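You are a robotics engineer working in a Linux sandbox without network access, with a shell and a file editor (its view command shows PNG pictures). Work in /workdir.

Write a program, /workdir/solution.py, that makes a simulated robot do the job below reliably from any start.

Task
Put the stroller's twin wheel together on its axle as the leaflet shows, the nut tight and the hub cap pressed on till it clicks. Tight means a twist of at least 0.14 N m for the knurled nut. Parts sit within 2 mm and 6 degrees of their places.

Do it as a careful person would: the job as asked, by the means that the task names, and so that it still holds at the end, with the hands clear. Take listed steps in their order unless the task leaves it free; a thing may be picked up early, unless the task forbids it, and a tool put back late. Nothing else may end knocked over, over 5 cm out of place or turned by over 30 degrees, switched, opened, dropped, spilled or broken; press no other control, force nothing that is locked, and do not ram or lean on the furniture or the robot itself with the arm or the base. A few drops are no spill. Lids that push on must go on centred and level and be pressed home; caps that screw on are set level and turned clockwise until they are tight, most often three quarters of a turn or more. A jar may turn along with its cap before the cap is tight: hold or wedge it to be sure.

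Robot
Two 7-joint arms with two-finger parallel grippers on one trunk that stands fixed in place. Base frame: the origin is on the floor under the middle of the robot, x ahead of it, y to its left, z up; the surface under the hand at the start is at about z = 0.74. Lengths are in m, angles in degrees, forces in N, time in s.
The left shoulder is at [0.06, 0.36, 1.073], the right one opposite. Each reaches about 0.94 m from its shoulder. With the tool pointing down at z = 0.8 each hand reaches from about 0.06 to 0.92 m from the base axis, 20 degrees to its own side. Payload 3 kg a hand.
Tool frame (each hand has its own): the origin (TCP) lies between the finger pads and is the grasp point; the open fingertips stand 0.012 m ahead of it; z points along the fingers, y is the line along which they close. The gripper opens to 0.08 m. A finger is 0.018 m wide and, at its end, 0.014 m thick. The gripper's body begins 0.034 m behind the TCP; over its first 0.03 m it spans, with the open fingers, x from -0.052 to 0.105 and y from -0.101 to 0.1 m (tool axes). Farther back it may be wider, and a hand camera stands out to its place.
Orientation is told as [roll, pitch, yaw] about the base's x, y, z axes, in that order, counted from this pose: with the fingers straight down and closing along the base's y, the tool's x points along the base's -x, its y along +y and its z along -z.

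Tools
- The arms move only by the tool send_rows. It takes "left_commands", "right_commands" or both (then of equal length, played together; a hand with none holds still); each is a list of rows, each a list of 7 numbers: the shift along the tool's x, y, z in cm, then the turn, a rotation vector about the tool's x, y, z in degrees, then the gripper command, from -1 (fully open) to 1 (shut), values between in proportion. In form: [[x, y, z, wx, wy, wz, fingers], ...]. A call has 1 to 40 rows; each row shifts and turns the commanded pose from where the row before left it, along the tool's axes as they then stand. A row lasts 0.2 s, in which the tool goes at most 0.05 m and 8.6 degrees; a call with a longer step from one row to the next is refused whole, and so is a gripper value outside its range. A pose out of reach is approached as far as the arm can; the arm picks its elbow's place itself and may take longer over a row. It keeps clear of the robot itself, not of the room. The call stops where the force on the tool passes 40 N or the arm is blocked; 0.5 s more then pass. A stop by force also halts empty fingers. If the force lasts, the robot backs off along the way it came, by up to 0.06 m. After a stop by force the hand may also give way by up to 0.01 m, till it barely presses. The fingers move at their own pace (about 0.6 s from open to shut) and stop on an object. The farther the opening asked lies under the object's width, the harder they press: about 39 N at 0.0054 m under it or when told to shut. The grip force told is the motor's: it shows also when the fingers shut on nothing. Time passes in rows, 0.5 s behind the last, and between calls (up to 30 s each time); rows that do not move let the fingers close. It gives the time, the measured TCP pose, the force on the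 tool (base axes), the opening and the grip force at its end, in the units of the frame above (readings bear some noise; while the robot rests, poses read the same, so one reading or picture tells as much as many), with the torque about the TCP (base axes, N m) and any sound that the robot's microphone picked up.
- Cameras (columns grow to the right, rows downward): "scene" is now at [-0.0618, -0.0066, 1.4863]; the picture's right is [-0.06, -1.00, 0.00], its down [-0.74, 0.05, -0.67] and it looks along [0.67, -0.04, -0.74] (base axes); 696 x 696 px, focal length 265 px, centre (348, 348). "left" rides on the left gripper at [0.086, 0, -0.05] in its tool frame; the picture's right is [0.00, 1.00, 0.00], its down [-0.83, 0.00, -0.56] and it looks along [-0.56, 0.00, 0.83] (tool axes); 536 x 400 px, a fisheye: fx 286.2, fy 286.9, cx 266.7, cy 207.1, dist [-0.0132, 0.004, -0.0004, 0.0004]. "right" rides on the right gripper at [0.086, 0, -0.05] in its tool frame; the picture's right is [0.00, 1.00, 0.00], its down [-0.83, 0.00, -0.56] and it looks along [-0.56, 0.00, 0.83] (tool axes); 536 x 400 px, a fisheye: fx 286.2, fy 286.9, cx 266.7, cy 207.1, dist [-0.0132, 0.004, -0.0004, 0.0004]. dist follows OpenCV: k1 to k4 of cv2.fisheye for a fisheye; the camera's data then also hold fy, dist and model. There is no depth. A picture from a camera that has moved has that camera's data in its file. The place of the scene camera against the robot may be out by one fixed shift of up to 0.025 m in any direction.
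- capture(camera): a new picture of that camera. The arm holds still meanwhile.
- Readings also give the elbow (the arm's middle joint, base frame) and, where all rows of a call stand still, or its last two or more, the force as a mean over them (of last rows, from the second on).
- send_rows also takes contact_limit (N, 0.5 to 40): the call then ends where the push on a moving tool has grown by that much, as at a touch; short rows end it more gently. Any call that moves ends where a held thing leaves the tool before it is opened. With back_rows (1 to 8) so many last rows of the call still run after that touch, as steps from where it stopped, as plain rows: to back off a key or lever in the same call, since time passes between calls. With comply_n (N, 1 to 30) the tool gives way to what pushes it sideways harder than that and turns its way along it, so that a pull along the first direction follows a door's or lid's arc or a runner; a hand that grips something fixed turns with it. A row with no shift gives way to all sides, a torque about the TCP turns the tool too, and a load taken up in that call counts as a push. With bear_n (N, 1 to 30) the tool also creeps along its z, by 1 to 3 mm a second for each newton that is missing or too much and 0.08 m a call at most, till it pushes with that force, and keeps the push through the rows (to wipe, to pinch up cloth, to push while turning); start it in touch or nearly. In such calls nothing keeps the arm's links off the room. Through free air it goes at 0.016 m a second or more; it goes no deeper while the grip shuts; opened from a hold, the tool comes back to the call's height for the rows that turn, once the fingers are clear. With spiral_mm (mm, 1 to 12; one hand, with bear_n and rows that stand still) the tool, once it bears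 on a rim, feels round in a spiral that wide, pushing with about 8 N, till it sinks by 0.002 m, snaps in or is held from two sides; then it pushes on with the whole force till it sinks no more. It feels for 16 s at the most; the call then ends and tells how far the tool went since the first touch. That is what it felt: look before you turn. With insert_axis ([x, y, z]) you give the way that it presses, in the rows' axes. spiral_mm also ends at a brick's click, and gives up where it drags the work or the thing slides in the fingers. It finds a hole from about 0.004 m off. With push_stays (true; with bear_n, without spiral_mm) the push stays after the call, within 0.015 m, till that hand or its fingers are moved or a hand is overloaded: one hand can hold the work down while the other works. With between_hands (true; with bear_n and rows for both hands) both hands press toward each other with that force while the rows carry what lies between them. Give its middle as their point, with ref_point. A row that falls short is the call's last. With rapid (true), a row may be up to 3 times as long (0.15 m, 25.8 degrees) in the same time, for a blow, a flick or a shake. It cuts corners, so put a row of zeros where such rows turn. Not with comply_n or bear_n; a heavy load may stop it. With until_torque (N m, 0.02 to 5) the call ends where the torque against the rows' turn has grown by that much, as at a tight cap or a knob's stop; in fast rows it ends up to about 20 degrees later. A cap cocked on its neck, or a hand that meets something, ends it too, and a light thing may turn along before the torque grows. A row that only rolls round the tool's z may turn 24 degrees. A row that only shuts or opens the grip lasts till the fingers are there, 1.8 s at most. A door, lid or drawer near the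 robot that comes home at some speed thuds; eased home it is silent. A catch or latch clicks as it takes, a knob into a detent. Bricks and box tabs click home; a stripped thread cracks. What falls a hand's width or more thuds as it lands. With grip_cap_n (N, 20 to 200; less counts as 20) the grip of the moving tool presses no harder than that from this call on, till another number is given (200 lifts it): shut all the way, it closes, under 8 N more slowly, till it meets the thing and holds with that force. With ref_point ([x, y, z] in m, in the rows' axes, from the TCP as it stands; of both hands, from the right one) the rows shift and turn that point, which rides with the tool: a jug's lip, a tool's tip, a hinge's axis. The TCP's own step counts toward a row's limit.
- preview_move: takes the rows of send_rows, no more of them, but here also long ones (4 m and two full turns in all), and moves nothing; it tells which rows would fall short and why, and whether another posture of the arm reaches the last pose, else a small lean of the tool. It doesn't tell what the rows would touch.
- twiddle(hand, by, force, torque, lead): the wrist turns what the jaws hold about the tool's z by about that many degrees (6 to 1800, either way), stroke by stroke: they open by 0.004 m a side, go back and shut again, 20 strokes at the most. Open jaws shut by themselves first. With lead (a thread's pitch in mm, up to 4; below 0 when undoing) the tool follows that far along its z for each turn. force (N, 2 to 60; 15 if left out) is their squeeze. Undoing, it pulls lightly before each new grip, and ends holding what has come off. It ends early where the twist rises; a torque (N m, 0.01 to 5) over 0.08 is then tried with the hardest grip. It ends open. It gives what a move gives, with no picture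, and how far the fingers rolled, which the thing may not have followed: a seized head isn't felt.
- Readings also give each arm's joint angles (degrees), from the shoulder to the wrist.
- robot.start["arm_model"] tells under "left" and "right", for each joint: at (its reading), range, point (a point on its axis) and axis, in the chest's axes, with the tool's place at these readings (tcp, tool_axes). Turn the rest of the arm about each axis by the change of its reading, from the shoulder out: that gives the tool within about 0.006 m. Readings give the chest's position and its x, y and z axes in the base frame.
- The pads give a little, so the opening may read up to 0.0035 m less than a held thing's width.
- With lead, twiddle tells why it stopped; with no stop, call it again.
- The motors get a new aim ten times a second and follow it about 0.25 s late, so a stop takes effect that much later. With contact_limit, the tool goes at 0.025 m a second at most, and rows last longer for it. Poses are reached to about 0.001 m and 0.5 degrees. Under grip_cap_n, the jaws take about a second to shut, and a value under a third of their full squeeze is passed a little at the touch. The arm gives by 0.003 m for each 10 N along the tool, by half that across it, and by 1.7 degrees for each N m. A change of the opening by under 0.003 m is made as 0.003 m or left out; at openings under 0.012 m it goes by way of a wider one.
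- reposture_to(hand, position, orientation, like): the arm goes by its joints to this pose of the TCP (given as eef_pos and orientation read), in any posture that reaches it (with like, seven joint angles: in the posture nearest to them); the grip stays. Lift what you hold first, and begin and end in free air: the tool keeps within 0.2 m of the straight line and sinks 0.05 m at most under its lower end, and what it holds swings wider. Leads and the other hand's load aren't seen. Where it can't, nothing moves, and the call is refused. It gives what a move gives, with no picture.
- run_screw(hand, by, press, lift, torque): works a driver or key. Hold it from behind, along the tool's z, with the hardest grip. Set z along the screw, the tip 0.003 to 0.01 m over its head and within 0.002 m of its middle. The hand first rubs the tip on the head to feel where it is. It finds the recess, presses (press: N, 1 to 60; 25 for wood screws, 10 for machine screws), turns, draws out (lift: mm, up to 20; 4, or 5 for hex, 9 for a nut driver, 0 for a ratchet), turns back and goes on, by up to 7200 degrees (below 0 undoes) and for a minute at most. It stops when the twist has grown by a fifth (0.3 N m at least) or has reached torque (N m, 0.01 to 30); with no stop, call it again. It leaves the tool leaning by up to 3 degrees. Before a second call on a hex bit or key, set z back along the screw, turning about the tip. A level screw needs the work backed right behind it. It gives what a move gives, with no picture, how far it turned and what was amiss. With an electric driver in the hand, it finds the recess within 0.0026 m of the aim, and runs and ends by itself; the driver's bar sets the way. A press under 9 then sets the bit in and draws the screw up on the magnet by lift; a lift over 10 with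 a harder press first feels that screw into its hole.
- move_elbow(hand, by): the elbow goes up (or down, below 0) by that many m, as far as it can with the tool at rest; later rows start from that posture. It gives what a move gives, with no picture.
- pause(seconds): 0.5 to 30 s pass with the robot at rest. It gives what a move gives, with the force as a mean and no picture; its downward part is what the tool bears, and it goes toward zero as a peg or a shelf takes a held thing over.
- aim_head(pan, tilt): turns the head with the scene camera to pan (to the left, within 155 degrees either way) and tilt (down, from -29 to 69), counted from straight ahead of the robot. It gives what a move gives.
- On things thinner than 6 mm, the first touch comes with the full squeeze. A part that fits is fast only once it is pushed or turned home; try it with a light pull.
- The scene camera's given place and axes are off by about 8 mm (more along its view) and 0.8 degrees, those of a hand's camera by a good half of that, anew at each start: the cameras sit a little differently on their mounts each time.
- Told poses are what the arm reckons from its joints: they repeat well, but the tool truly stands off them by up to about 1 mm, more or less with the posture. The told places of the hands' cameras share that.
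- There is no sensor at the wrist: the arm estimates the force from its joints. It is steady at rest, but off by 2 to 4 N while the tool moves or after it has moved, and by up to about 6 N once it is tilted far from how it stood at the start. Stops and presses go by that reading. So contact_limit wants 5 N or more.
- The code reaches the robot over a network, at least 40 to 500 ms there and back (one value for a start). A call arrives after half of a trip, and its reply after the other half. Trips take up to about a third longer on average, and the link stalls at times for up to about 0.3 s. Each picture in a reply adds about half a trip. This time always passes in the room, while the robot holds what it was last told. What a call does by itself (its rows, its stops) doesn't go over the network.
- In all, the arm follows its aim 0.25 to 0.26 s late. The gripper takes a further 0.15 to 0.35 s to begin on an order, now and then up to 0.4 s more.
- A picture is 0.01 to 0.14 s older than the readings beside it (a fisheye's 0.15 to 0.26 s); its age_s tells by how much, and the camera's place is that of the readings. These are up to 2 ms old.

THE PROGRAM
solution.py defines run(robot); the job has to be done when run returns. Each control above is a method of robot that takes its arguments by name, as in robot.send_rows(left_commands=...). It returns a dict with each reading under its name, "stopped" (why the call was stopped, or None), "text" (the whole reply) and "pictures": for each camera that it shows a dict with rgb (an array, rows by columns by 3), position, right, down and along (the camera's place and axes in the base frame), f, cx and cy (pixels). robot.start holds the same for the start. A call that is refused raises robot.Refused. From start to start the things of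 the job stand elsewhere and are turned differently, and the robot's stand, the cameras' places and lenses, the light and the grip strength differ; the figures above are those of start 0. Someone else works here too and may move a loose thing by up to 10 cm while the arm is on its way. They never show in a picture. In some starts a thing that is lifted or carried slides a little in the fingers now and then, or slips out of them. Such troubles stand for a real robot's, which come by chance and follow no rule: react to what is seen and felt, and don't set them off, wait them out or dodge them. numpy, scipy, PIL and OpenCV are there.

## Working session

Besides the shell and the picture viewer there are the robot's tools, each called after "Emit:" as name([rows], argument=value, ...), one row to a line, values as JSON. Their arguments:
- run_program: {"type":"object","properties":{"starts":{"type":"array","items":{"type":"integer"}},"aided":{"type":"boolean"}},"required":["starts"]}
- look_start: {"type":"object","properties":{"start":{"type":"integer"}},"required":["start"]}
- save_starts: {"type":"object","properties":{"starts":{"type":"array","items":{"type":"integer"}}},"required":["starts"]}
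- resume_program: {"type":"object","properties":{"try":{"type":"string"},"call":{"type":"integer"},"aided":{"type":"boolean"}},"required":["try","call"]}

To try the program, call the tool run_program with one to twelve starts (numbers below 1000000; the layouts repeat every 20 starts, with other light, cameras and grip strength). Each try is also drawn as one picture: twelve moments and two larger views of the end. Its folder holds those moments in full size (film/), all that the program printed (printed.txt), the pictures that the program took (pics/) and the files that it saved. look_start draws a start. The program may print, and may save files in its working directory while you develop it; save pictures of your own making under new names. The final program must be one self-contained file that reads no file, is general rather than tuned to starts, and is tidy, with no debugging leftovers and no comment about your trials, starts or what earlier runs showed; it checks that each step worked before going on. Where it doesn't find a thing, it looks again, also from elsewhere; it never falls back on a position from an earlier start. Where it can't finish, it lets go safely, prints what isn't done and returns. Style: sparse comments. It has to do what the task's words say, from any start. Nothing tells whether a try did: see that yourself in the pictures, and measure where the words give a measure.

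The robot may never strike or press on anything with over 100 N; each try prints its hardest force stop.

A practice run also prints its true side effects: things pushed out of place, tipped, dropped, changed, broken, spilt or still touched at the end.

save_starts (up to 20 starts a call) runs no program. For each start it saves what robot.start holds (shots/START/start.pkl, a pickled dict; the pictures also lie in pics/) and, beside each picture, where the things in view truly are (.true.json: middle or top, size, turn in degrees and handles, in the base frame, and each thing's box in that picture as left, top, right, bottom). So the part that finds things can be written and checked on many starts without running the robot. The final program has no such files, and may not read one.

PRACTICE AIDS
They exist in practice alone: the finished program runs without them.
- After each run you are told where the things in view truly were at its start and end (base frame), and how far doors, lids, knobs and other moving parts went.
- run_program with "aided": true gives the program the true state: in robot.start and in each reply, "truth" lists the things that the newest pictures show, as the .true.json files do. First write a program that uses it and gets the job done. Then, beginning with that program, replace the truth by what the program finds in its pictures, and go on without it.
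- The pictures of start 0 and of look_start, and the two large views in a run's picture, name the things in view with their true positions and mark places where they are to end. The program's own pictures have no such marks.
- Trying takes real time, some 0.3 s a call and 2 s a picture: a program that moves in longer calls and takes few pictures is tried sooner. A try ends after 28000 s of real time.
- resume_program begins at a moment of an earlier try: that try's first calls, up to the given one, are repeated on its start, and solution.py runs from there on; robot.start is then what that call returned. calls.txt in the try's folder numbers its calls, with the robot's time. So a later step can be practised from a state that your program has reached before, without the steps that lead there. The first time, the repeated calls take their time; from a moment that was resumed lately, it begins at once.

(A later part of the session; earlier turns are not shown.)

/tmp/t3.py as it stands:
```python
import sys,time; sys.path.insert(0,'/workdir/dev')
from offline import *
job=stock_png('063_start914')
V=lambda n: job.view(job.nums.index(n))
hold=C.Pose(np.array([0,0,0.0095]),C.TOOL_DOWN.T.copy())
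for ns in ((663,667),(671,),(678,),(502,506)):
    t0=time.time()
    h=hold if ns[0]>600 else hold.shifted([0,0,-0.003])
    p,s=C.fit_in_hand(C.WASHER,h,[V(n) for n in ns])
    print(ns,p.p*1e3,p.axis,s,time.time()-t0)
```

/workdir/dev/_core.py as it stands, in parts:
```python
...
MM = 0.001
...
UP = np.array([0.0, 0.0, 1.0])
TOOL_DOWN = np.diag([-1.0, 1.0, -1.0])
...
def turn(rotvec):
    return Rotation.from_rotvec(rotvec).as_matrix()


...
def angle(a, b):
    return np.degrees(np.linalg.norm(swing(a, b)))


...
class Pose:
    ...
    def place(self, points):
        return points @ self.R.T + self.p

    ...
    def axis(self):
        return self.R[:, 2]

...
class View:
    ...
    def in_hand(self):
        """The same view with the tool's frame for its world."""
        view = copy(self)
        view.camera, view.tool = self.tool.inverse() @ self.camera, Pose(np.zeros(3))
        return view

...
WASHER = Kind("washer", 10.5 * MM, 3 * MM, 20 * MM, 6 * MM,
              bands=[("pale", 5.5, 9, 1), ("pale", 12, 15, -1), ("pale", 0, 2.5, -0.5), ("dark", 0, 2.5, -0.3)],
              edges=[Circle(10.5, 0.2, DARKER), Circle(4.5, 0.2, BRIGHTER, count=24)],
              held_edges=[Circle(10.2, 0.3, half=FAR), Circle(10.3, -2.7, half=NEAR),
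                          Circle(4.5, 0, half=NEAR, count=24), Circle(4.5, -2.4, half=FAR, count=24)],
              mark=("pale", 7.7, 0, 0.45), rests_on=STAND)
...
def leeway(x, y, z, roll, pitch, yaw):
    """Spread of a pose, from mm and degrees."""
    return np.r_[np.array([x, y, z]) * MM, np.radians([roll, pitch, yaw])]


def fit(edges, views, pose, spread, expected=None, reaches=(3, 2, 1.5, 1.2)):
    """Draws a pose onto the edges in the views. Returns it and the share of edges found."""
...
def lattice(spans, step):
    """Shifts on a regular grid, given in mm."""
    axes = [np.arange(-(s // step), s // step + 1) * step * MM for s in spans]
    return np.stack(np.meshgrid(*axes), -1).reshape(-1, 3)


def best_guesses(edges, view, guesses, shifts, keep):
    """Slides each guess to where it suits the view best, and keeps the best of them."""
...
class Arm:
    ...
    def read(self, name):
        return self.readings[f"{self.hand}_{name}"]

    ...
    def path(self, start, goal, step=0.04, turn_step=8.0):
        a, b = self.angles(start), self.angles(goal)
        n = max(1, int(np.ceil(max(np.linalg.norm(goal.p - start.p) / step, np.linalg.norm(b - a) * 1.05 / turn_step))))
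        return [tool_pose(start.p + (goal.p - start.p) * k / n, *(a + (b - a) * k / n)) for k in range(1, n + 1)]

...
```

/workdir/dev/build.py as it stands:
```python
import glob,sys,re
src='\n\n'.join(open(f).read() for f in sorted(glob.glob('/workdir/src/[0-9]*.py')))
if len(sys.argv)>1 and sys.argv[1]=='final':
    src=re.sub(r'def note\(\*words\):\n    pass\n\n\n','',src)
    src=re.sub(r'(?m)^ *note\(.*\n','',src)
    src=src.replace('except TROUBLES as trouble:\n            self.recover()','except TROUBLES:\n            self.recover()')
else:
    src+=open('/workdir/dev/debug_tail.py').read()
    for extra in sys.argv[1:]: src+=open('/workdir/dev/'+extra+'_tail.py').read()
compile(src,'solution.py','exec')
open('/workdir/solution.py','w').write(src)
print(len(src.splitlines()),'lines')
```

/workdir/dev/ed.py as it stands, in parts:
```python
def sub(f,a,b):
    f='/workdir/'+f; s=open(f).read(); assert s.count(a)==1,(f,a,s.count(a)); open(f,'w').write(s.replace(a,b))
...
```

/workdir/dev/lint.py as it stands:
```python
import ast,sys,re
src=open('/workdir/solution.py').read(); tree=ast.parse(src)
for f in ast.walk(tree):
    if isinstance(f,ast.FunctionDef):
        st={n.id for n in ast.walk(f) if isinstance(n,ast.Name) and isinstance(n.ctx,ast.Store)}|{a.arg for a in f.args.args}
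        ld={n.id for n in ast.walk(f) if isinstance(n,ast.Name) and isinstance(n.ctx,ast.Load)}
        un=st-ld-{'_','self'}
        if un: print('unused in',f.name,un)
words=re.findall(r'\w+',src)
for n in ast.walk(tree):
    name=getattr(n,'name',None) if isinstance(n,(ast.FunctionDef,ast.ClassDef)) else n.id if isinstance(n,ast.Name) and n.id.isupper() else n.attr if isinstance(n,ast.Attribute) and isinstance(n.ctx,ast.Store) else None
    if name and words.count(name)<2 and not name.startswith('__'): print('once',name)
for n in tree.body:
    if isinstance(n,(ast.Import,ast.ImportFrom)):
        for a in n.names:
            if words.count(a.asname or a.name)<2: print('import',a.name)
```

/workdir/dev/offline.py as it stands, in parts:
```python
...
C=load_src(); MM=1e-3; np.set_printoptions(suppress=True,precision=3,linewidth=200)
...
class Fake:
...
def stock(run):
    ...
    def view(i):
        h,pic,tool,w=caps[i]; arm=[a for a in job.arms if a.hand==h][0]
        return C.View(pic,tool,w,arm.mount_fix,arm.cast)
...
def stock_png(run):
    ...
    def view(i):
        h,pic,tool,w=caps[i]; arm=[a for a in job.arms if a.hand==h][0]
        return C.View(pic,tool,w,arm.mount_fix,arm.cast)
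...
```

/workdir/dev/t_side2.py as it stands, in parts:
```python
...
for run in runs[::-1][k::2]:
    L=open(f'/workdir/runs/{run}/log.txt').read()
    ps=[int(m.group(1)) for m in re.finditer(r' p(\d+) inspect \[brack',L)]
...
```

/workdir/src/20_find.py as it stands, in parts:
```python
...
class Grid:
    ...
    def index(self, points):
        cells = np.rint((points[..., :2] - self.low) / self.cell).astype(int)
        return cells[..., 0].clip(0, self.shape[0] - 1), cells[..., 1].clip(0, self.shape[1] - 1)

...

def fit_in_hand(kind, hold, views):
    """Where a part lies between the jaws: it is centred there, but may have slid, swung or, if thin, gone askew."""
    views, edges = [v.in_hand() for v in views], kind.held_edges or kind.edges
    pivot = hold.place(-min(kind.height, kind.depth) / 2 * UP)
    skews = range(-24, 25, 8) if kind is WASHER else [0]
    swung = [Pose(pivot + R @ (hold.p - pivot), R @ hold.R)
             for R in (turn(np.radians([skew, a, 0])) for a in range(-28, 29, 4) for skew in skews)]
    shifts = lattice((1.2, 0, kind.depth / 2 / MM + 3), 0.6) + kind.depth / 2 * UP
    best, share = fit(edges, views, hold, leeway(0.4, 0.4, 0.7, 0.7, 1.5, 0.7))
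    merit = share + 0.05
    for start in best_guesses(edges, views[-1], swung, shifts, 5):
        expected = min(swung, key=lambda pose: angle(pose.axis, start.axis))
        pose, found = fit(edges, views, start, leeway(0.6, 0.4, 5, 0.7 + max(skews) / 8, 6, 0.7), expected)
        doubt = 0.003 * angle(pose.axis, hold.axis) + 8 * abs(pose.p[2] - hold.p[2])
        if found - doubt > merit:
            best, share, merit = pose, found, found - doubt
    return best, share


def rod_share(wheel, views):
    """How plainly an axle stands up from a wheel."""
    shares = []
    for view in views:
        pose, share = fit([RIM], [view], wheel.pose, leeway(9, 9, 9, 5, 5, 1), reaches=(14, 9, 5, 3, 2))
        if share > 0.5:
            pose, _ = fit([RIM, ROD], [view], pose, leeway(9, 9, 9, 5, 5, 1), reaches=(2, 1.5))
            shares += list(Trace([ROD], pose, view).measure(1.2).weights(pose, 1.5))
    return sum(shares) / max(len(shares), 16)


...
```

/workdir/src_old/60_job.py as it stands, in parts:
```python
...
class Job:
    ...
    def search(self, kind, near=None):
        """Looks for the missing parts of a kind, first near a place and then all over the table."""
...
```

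```bash
cd /workdir/runs; for r in 064_start914 064_start1040 064_start1043 064_start1051; do echo "## $r"; grep -E "==|took|touch|in hand|enter|SPIRAL|sink|SETBACK|on axle" $r/log.txt | cut -c1-190 | sed -e 's/ \[washe.*err/ err/' | grep -v "^.*took 0.0[0-9]* err" ; done
```

```text
## 064_start914
 101 #68 p17 == 1
 207 #118 p25 touch 0.2
 224 #130 p27 in hand [-0.  -0.4 -2.1 -7.4 -0.  -0. ] share 0.78 err 0.3,0.1,-0.1 T7]
 236 #137 p27 enter False 7.0 [0.5, 0.0, 1.7]
 237 #139 p28 in hand [ 0.   0.1  0.1  0.2 -0.2  0. ] share 0.71 err 0.5,-0.1,-0.5 T0]
 237 #139 p28 entered? off 0.3 sunk 7.0 tilt 0.1
 244 #140 p28 sink False 0.7 [-0.5, 1.0, 1.1]
 259 #151 p30 on axle 0.4 err 0.4,1.1,1.0 T0]
 259 #151 p30 == 2
 340 #188 p36 touch -0.0
 357 #200 p38 in hand [ 0.  -0.  -2.9 11.8  0.3 -0.4] share 0.79 err -0.1,0.1,-0.1 T12]
 367 #208 p40 in hand [-0.  -0.  -0.1  0.1  0.2  0. ] share 0.78 err 0.8,-0.2,-0.5 T0]
 380 #215 p40 enter False 6.1 [-1.7, -0.6, 1.6]
 381 #217 p41 in hand [ 0.1  0.   0.2 -0.  -0.4 -0. ] share 0.82 err 0.0,-0.2,0.2 T0]
 381 #217 p41 entered? off 0.4 sunk 6.4 tilt 0.3
 387 #218 p41 sink False -0.2 [0.0, -0.2, 2.1]
 403 #229 p43 on axle -0.3 err 0.1,0.1,0.2 T0]
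 403 #229 p43 == 3
 494 #275 p49 touch 0.2
 513 #288 p51 in hand [-0.  -0.1  0.2 -0.   0.6 -0. ] share 0.76 err 0.1,0.5,0.4 T1]
 525 #295 p51 enter False 7.0 [-1.2, 1.0, -0.1]
 526 #297 p52 in hand [-0.  -0.1 -0.2  0.  -0.6  0. ] share 0.84 err 0.5,0.2,-0.1 T0]
 526 #297 p52 entered? off 0.2 sunk 6.7 tilt 0.5
 530 #298 p52 sink True 31.2 [-0.8, 0.3, 0.4]
 545 #309 p54 on axle 0.7 err 0.2,1.2,1.3 T0]
## 064_start1040
  72 #67 p17 == 1
 154 #116 p25 touch -0.5
 167 #128 p27 in hand [-0.  -0.3 -1.9 -8.7 -2.   0.2] share 0.83 err 0.6,0.7,0.6 T9]
 176 #135 p27 enter False 6.5 [1.2, 1.2, 0.2]
 177 #137 p28 in hand [-0.   0.   0.1  0.1  0.5 -0. ] share 0.83 err -0.0,0.5,0.2 T0]
 177 #137 p28 entered? off 0.1 sunk 6.4 tilt 0.4
 182 #138 p28 sink True 5.8 [1.8, -0.6, -0.9]
 195 #150 p30 on axle -0.3 err -0.0,0.5,0.3 T0]
 195 #150 p30 == 2
 281 #207 p38 in hand [ -0.3  -0.3  -3.6 -13.5   1.8  -0.3] share 0.80 err -0.1,1.1,1.3 T14]
 288 #215 p40 in hand [-0.  -0.1  0.2 -0.1 -0.3  0. ] share 0.71 err 1.0,1.1,0.6 T1]
 292 #217 p40 enter True 0.5 [1.1, 0.1, 2.5]
 298 #218 p40 SPIRAL 43.9 stopped in row 2 (left hand): it sank and bears again, or is held from two sides; the commanded pose is now the measured one
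 299 #220 p41 in hand [ 0.   0.1  0.2 -0.1  0.1 -0. ] share 0.59 err 0.8,1.2,0.5 T2]
 299 #220 p41 entered? off 1.0 sunk 44.1 tilt 0.8
 311 #231 p43 on axle 0.2 err -0.1,0.5,0.8 T0]
 311 #231 p43 == 3
 382 #273 p49 touch -0.7
 396 #286 p51 in hand [-0.1  0.1 -0.1 -0.1  0.2 -0. ] share 0.86 err 0.0,0.4,-0.1 T0]
 401 #288 p51 enter False 6.5 [4.1, 2.0, -2.1]
 402 #290 p52 in hand [ 0.  -0.1  0.1 -0.1 -0.3 -0. ] share 0.83 err 0.2,-0.6,0.3 T0]
 402 #290 p52 entered? off 0.3 sunk 6.3 tilt 0.2
 408 #291 p52 sink False 0.3 [2.6, 0.5, 0.0]
 420 #302 p54 on axle -0.0 err -0.1,-0.4,0.6 T0]
## 064_start1043
  74 #67 p17 == 1
 164 #119 p25 touch -0.7
 178 #131 p27 in hand [-0.1  0.  -2.5  6.  -0.1 -0. ] share 0.86 err -0.2,0.8,0.2 T7]
 187 #138 p27 enter True 1.1 [0.9, 0.0, 0.6]
 192 #139 p27 SPIRAL 44.4 stopped in row 2 (left hand): it sank and bears again, or is held from two sides; the commanded pose is now the measured one
 193 #141 p28 in hand [-0.   0.2 -0.1  0.2  0.7  0. ] share 0.63 err -0.1,1.4,0.4 T1]
 193 #141 p28 entered? off 0.5 sunk 44.3 tilt 0.4
 205 #152 p30 on axle -0.2 err -0.3,1.1,0.5 T0]
 205 #152 p30 == 2
 276 #194 p36 touch -0.8
 289 #206 p38 in hand [ -0.1  -0.2  -2.6 -11.9   0.4   0. ] share 0.78 err 0.1,0.5,0.1 T12]
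 296 #214 p40 in hand [-0.  -0.1 -0.1 -0.1  0.  -0. ] share 0.74 err -0.4,0.6,-0.5 T1]
 306 #221 p40 enter False 6.3 [0.6, 0.4, 0.6]
 306 #223 p41 in hand [-0.   0.1  0.  -0.1  0.1 -0. ] share 0.80 err -0.2,0.5,-0.5 T1]
 306 #223 p41 entered? off 0.9 sunk 6.1 tilt 0.4
 309 #224 p41 sink True 26.8 [2.4, 2.2, 1.0]
 321 #235 p43 on axle 0.2 err -0.3,1.0,0.9 T0]
 321 #235 p43 == 3
 394 #279 p49 touch -0.5
 407 #291 p51 in hand [-0.2  0.3 -3.3 11.1 -0.5  0. ] share 0.90 err 0.2,1.0,0.5 T12]
 414 #299 p53 in hand [0.  0.  0.1 0.3 0.  0. ] share 0.82 err -0.6,0.9,0.1 T1]
 423 #306 p53 enter False 7.0 [0.6, 0.3, 1.3]
 424 #308 p54 in hand [ 0.1 -0.1  0.3 -0.  -0.3 -0. ] share 0.81 err -0.6,0.0,0.4 T1]
 424 #308 p54 entered? off 0.3 sunk 7.3 tilt 0.5
 430 #309 p54 sink False 0.9 [3.7, 0.5, 2.9]
 442 #320 p56 on axle 0.4 err -0.3,1.0,1.0 T0]
## 064_start1051
  88 #68 p17 == 1
 182 #119 p25 touch -0.9
 197 #131 p27 in hand [-0.2 -0.4 -3.  -9.5  0.3 -0.3] share 0.84 err -1.0,-1.3,0.1 T10]
 208 #138 p27 enter False 6.6 [0.7, -0.3, 1.8]
 209 #140 p28 in hand [ 0.1  0.3  0.3 -0.1  0.2 -0. ] share 0.76 err -1.2,-1.5,-0.0 T1]
 209 #140 p28 entered? off 0.4 sunk 6.6 tilt 0.3
 214 #141 p28 sink False 2.2 [2.6, 0.4, 4.6]
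 230 #153 p30 on axle 0.1 err -1.4,-0.8,0.7 T0]
 230 #153 p30 == 2
 308 #195 p36 touch -1.1
 315 #200 p36 SETBACK the washer slipped out of the fingers
 369 #239 p43 in hand [ -0.5   0.1  -4.1 -17.3  14.    0.1] share 0.47 err -0.7,-0.6,-1.2 T18]
 377 #247 p45 in hand [ 0.  -0.1  0.2  0.1 -0.1 -0. ] share 0.39 err -0.8,-1.0,-1.7 T10]
 388 #254 p45 enter False 7.1 [-0.4, 2.1, 1.8]
 389 #256 p46 in hand [  0.4  -0.3  -2.4  -6.  -14.6  -0. ] share 0.68 err 0.4,-0.3,0.9 T10]
 389 #256 p46 entered? off 0.3 sunk 4.8 tilt 14.6
 392 #257 p46 SETBACK the washer slipped out of the fingers
 421 #279 p50 on axle -3.4 err -0.0,0.0,0.2 T0]
 421 #279 p50 == 3
 461 #302 p53 SETBACK the washer slipped out of the fingers
 503 #329 p58 touch -1.1
 520 #343 p60 in hand [ -0.3  -0.5  -3.  -10.8   0.9  -0.3] share 0.80 err -1.2,-0.8,0.5 T11]
 528 #351 p62 in hand [-0.   0.2  0.2 -0.1 -0.   0. ] share 0.75 err -0.3,-0.9,0.1 T1]
 538 #357 p62 enter False 6.8 [-1.5, 1.7, 0.4]
 539 #359 p63 in hand [ 0.  -0.2  0.1 -0.1  0.2 -0. ] share 0.77 err -0.9,-0.5,0.0 T1]
 539 #359 p63 entered? off 0.2 sunk 6.6 tilt 0.3
 545 #360 p63 sink False 0.2 [-2.9, 4.2, 1.2]
 557 #371 p65 on axle 0.3 err -1.1,-0.4,0.9 T0]
```

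```bash
cd /workdir/dev; export OMP_NUM_THREADS=1; python3 - <<'E'
from ed import *
sub('src/20_find.py','''    skews = range(-24, 25, 8) if kind is WASHER else [0]
''','''    skews, climb = (range(-24, 25, 8), 6) if kind is WASHER else ([0], 3)
''')
sub('src/20_find.py','''kind.depth / 2 / MM + 3), 0.6)''','''kind.depth / 2 / MM + climb), 0.6)''')
E
cat > /tmp/t6.py <<'E'
import sys,time; sys.path.insert(0,'/workdir/dev')
from offline import *
for run,pairs in (('064_start1051',((26,27),(42,43),(44,45),(59,60))),('064_start914',((26,27),(37,38),(50,51)))):
    job=stock(run)
    for ns in pairs:
        hold=C.Pose(np.array([0,0,0.0092]),C.TOOL_DOWN.T.copy()); t0=time.time()
        p,s=C.fit_in_hand(C.WASHER,hold,[job.view(n) for n in ns])
        print(run,ns,p.p*1e3,np.degrees(np.arcsin(p.axis[:2])),'%.2f %.2fs'%(s,time.time()-t0))
job=stock_png('063_start900')
E
python3 /tmp/t6.py; python3 crop.py 3 390 064_start1051:42:270:330:70 064_start1051:43:270:330:70 064_start1051:45:270:330:70
```

```text
064_start1051 (26, 27) [-0.012 -0.469  5.791] [-0.325 -9.516] 0.85 0.18s
064_start1051 (42, 43) [-0.067 -0.52   2.912] [ -4.167 -17.236] 0.84 0.18s
064_start1051 (44, 45) [-0.129 -0.472  3.066] [ -3.441 -16.616] 0.69 0.19s
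064_start1051 (59, 60) [-0.181 -0.502  5.169] [ -1.473 -10.934] 0.81 0.19s
064_start914 (26, 27) [-0.091 -0.45   8.076] [ 0.098 -7.623] 0.81 0.19s
064_start914 (37, 38) [-0.12  -0.003  7.136] [-0.409 11.748] 0.80 0.19s
064_start914 (50, 51) [ 0.07  -0.088 10.526] [-0.021 -0.107] 0.76 0.18s
```

View /tmp/a.png

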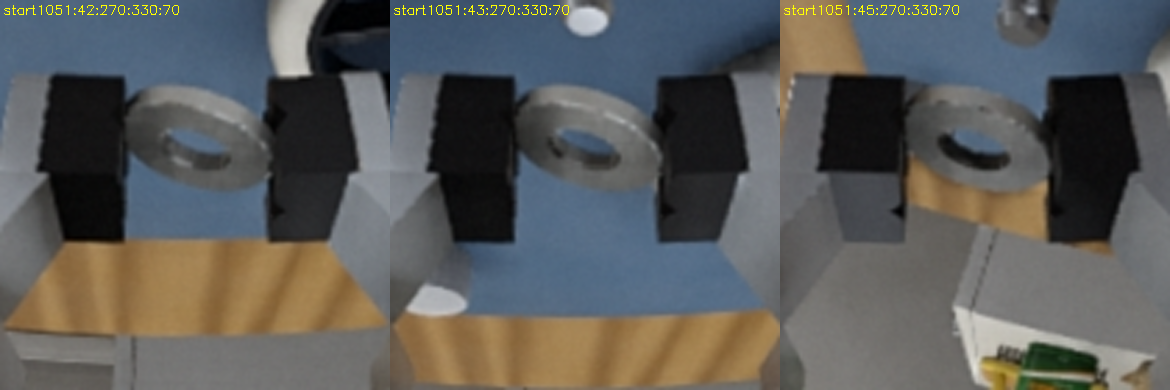

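```bash
cd /workdir/dev; export OMP_NUM_THREADS=1; cat > /tmp/t7.py <<'E'
import sys,time,re,importlib.util; sys.path.insert(0,'/workdir/dev')
from offline import *
src=open('/workdir/src_063/20_find.py').read()
old=src[src.index('def fit_in_hand'):src.index('def rod_share')].replace('def fit_in_hand','def old_fit')
exec(old,C.__dict__)
for run in sys.argv[1:]:
    try: job=stock(run)
    except Exception as e: print(run,'skip',e); continue
    L=open(f'/workdir/runs/{run}/log.txt').read().splitlines()
    out=[]
    for l in L:
        if 'in hand' in l and '[washe' in l:
            p=int(re.search(r' p(\d+) ',l).group(1)); v=job.view(p); R=job.caps[p][2].R.T
            hold=C.Pose(np.array([0,0,0.009])+0.003*R[:,2],R)
            a,sa=C.old_fit(C.WASHER,hold,[v]); b,sb=C.fit_in_hand(C.WASHER,hold,[v])
            d=np.linalg.norm(a.p-b.p)*1e3; an=C.angle(a.axis,b.axis)
            out.append('=' if d<0.2 and an<1 else '\n   p%d d%.1f a%.1f %.2f->%.2f %s\n'%(p,d,an,sa,sb,l[-32:]))
    print(run,''.join(out))
E
(python3 /tmp/t7.py 053_start1001 053_start1002 053_start1004 053_start1005 053_start1007 053_start1008 053_start1010 053_start1011 053_start1014 > /tmp/o1 &  python3 /tmp/t7.py 053_start1016 059_start1020 059_start1023 059_start1026 059_start1029 059_start1032 059_start1033 059_start1035 059_start1039 > /tmp/o2; wait); cat /tmp/o1 /tmp/o2
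```

```text
053_start1001 ===
   p88 d0.0 a1.1 0.73->0.74 5 t5 q0.00 err -0.3,-0.4,0.5 T6]
==
053_start1002 ======
053_start1004 
   p80 d1.0 a10.6 0.37->0.91  t1 q0.00 err 0.5,-0.8,-0.3 T11]

   p81 d0.6 a11.0 0.48->0.82  t0 q0.00 err 0.9,-0.5,-0.3 T11]
====
053_start1005 ====
   p139 d0.5 a2.1 0.59->0.69 8 t1 q0.00 err 0.2,-0.5,-0.2 T3]

   p140 d0.1 a1.8 0.74->0.76 91 t1 q0.00 err 1.1,-0.1,0.1 T2]

053_start1007 ======
053_start1008 
053_start1010 ==
   p89 d0.2 a1.7 0.87->0.94 700 t1 q0.00 err 0.3,1.0,0.0 T2]

   p90 d1.2 a15.3 0.64->0.51 1 t3 q0.00 err 0.2,1.6,-7.9 T16]
==
053_start1011 ======
053_start1014 ======
053_start1016 ======
059_start1020 ==
   p92 d0.0 a2.0 0.81->0.87 7 t1 q0.00 err -0.3,0.9,-0.3 T3]
===
059_start1023 
   p39 d1.1 a12.3 0.44->0.83 2 t1 q0.00 err 0.5,1.1,-3.8 T13]

   p46 d1.2 a12.8 0.41->0.86 3 t1 q0.00 err -0.8,0.6,0.3 T13]

   p47 d1.1 a13.3 0.39->0.68 31 t0 q0.00 err 0.1,0.2,1.1 T13]

   p133 d1.5 a12.7 0.42->0.90  t1 q0.00 err -0.2,-0.2,0.5 T12]

   p134 d1.5 a12.7 0.38->0.73  t1 q0.00 err -0.5,-0.5,0.1 T12]
==
059_start1026 ==
059_start1029 ====
   p145 d0.1 a3.0 0.76->0.88 5 t1 q0.00 err -0.6,-0.3,0.5 T3]

   p146 d0.1 a1.4 0.84->0.85 9 t1 q0.00 err -0.9,0.4,-0.1 T2]

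059_start1032 ==
   p160 d1.4 a16.3 0.43->0.92  t24 q0.00 err 0.2,0.6,-1.5 T16]

   p161 d0.7 a27.9 0.42->0.87  t0 q0.00 err 0.2,-0.4,-1.6 T29]

   p218 d0.1 a1.5 0.88->0.89 t0 q0.00 err 0.5,-0.1,-0.0 T180]

   p219 d0.1 a1.3 0.75->0.77  t21 q0.00 err 0.1,0.0,1.4 T151]
====
059_start1033 
   p39 d0.3 a6.0 0.48->0.84  t1 q0.00 err -0.3,-0.3,-0.2 T7]

   p40 d0.2 a5.0 0.53->0.78 85 t0 q0.00 err -0.2,0.0,0.5 T5]

   p99 d0.2 a1.4 0.78->0.85 6 t0 q0.00 err -0.2,-0.2,0.6 T3]
=
   p119 d0.4 a3.1 0.64->0.77 802 t1 q0.00 err 0.5,0.1,0.2 T4]

   p120 d0.1 a1.0 0.72->0.75 89 t1 q0.00 err 0.6,0.4,-0.1 T2]

059_start1035 =
   p38 d0.6 a5.8 0.69->0.45 23 t8 q0.00 err 0.0,0.0,-0.7 T7]
=
   p94 d9.0 a9.3 0.57->0.33 2 t3 q0.00 err 0.5,-0.0,-0.8 T3]
==
059_start1039 ====
   p149 d0.1 a3.0 0.74->0.85 5 t1 q0.00 err 0.2,-0.7,-0.5 T4]
=
```

```bash
cd /workdir/dev; export OMP_NUM_THREADS=1; python3 - <<'E'
p='/workdir/src/20_find.py'
s=open(p).read()
a=s.index('def fit_in_hand'); b=s.index('def rod_share')
s=s[:a]+'''def fit_in_hand(kind, hold, views):
    """Where a part lies between the jaws: it is centred there, but may have slid, swung or, if thin, gone askew."""
    views, edges = [v.in_hand() for v in views], kind.held_edges or kind.edges
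    pivot = hold.place(-min(kind.height, kind.depth) / 2 * UP)
    best, share = fit(edges, views, hold, leeway(0.4, 0.4, 0.7, 0.7, 1.5, 0.7))
    merit = share + 0.05
    for skew in range(-24, 25, 8) if kind is WASHER else [0]:
        swung = [Pose(pivot + R @ (hold.p - pivot), R @ hold.R)
                 for R in (turn(np.radians([skew, a, 0])) for a in range(-28, 29, 4))]
        shifts = lattice((1.2, 0, kind.depth / 2 / MM + 3 + abs(skew) / 5), 0.6) + kind.depth / 2 * UP
        for start in best_guesses(edges, views[-1], swung, shifts, 2 if skew else 5):
            expected = min(swung, key=lambda pose: angle(pose.axis, start.axis))
            pose, found = fit(edges, views, start, leeway(0.6, 0.4, 5, 4 if skew else 0.7, 6, 0.7), expected)
            doubt = 0.003 * angle(pose.axis, hold.axis) + 8 * abs(pose.p[2] - hold.p[2])
            if found - doubt > merit:
                best, share, merit = pose, found, found - doubt
    return best, share


'''+s[b:]
open(p,'w').write(s)
E
(python3 /tmp/t7.py 053_start1001 053_start1004 053_start1005 053_start1010 053_start1011 053_start1014 > /tmp/o1 &  (python3 /tmp/t7.py 059_start1023  059_start1032 059_start1033 059_start1035 > /tmp/o2; python3 /tmp/t6.py >> /tmp/o2); wait); cat /tmp/o1 /tmp/o2; python3 /tmp/t3.py
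```

```text
053_start1001 ===
   p88 d0.1 a1.8 0.73->0.76 5 t5 q0.00 err -0.3,-0.4,0.5 T6]
==
053_start1004 
   p80 d1.0 a10.7 0.37->0.91  t1 q0.00 err 0.5,-0.8,-0.3 T11]

   p81 d0.6 a10.4 0.48->0.82  t0 q0.00 err 0.9,-0.5,-0.3 T11]
====
053_start1005 ====
   p139 d0.4 a3.2 0.59->0.69 8 t1 q0.00 err 0.2,-0.5,-0.2 T3]
=
053_start1010 ==
   p89 d0.1 a2.2 0.87->0.94 700 t1 q0.00 err 0.3,1.0,0.0 T2]
===
053_start1011 ======
053_start1014 ======
059_start1023 
   p39 d1.1 a12.2 0.44->0.83 2 t1 q0.00 err 0.5,1.1,-3.8 T13]

   p46 d1.3 a12.8 0.41->0.86 3 t1 q0.00 err -0.8,0.6,0.3 T13]

   p47 d1.1 a13.2 0.39->0.67 31 t0 q0.00 err 0.1,0.2,1.1 T13]

   p133 d1.5 a12.6 0.42->0.90  t1 q0.00 err -0.2,-0.2,0.5 T12]

   p134 d1.5 a11.4 0.38->0.74  t1 q0.00 err -0.5,-0.5,0.1 T12]
==
059_start1032 ==
   p160 d1.4 a15.4 0.43->0.92  t24 q0.00 err 0.2,0.6,-1.5 T16]

   p161 d0.7 a28.5 0.42->0.86  t0 q0.00 err 0.2,-0.4,-1.6 T29]

   p218 d0.1 a1.4 0.88->0.89 t0 q0.00 err 0.5,-0.1,-0.0 T180]

   p219 d0.2 a4.6 0.75->0.76  t21 q0.00 err 0.1,0.0,1.4 T151]
====
059_start1033 
   p39 d0.2 a6.0 0.48->0.84  t1 q0.00 err -0.3,-0.3,-0.2 T7]

   p40 d0.2 a5.0 0.53->0.78 85 t0 q0.00 err -0.2,0.0,0.5 T5]
===
   p120 d0.0 a1.6 0.72->0.73 89 t1 q0.00 err 0.6,0.4,-0.1 T2]

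059_start1035 ======
064_start1051 (26, 27) [-0.015 -0.468  5.793] [-0.318 -9.532] 0.85 0.39s
064_start1051 (42, 43) [-0.069 -0.52   2.912] [ -4.167 -17.243] 0.84 0.39s
064_start1051 (44, 45) [-0.128 -0.473  3.066] [ -3.443 -16.622] 0.69 0.40s
064_start1051 (59, 60) [-0.314 -0.501  5.272] [ -1.445 -10.813] 0.80 0.39s
064_start914 (26, 27) [ 0.077 -0.431  7.981] [ 0.06  -7.581] 0.81 0.38s
064_start914 (37, 38) [-0.058 -0.004  7.107] [-0.47  11.759] 0.80 0.38s
064_start914 (50, 51) [ 0.071 -0.088 10.525] [-0.015 -0.051] 0.76 0.40s
(663, 667) [-0.448  0.575  5.722] [-0.016  0.23  -0.973] 0.7813352999480521 0.4014887809753418
(671,) [-0.511  0.555  5.676] [-0.017  0.243 -0.97 ] 0.8054720174843321 0.32039785385131836
(678,) [-0.507  0.569  5.704] [-0.012  0.244 -0.97 ] 0.8252899183368474 0.32605838775634766
(502, 506) [-0.333  0.283  5.388] [-0.003 -0.008 -1.   ] 0.7969718492795446 0.41407251358032227
```

```bash
cd /workdir; python3 dev/build.py final; python3 dev/lint.py; awk 'length>120' solution.py; grep -n -E "note\(|open\(|pickle|truth" solution.py; grep -n "#" solution.py | cut -c1-150; sed -n 1,30p solution.py; cp solution.py dev/final_065.py; rm -rf src_065; cp -r src src_065; diff dev/final_063.py solution.py | wc -l
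```

```text
2018 lines
91:# ---------------------------------------------------------------- pictures
159:# ---------------------------------------------------------------- part models
293:# The leaflet's order, with the height of each part's top over the hub of the axle wheel.
298:# ---------------------------------------------------------------- fitting models to edges
404:# ---------------------------------------------------------------- finding things by colour
596:# ---------------------------------------------------------------- measuring a part's pose
770:# ---------------------------------------------------------------- the workbench
982:# ---------------------------------------------------------------- the arms
1222:# ---------------------------------------------------------------- planning grips
1272:        # Any deeper, the fingertips would take the washer along.
1383:# ---------------------------------------------------------------- the job
1447:    # ---- getting about
1505:    # ---- getting to know the bench
1628:    # ---- taking and laying down
1723:        # The nut's two faces look alike, so on its side it keeps the pose that tells them apart.
1738:            # With nothing near it and still no grip, it may well be a look-alike.
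1751:        # The short nut is too poor a handle to tip the whole wheel far.
1796:    # ---- on the axle
1893:            # Sliding off the nut's corners, the jaws can draw it back.
1910:            # Jaws that slip round a tight nut walk off its middle.
"""Puts the stroller's twin wheel together on its axle, in the order of the leaflet."""
from contextlib import suppress
from copy import copy
from dataclasses import dataclass, field, replace
from functools import cached_property
from itertools import product

import cv2
import numpy as np
from scipy.spatial.transform import Rotation

MM = 0.001
TABLE = 0.74
BOARD = 0.75
STAND = 0.758
UP = np.array([0.0, 0.0, 1.0])
TOOL_DOWN = np.diag([-1.0, 1.0, -1.0])
FINGERTIP = 12 * MM
SIDE = {"left": 1, "right": -1}


class Setback(Exception):
    """A step did not work out; it may be tried again."""


class Refusal(Setback):
    """The robot would not make a move."""


def unit(v):
43
```

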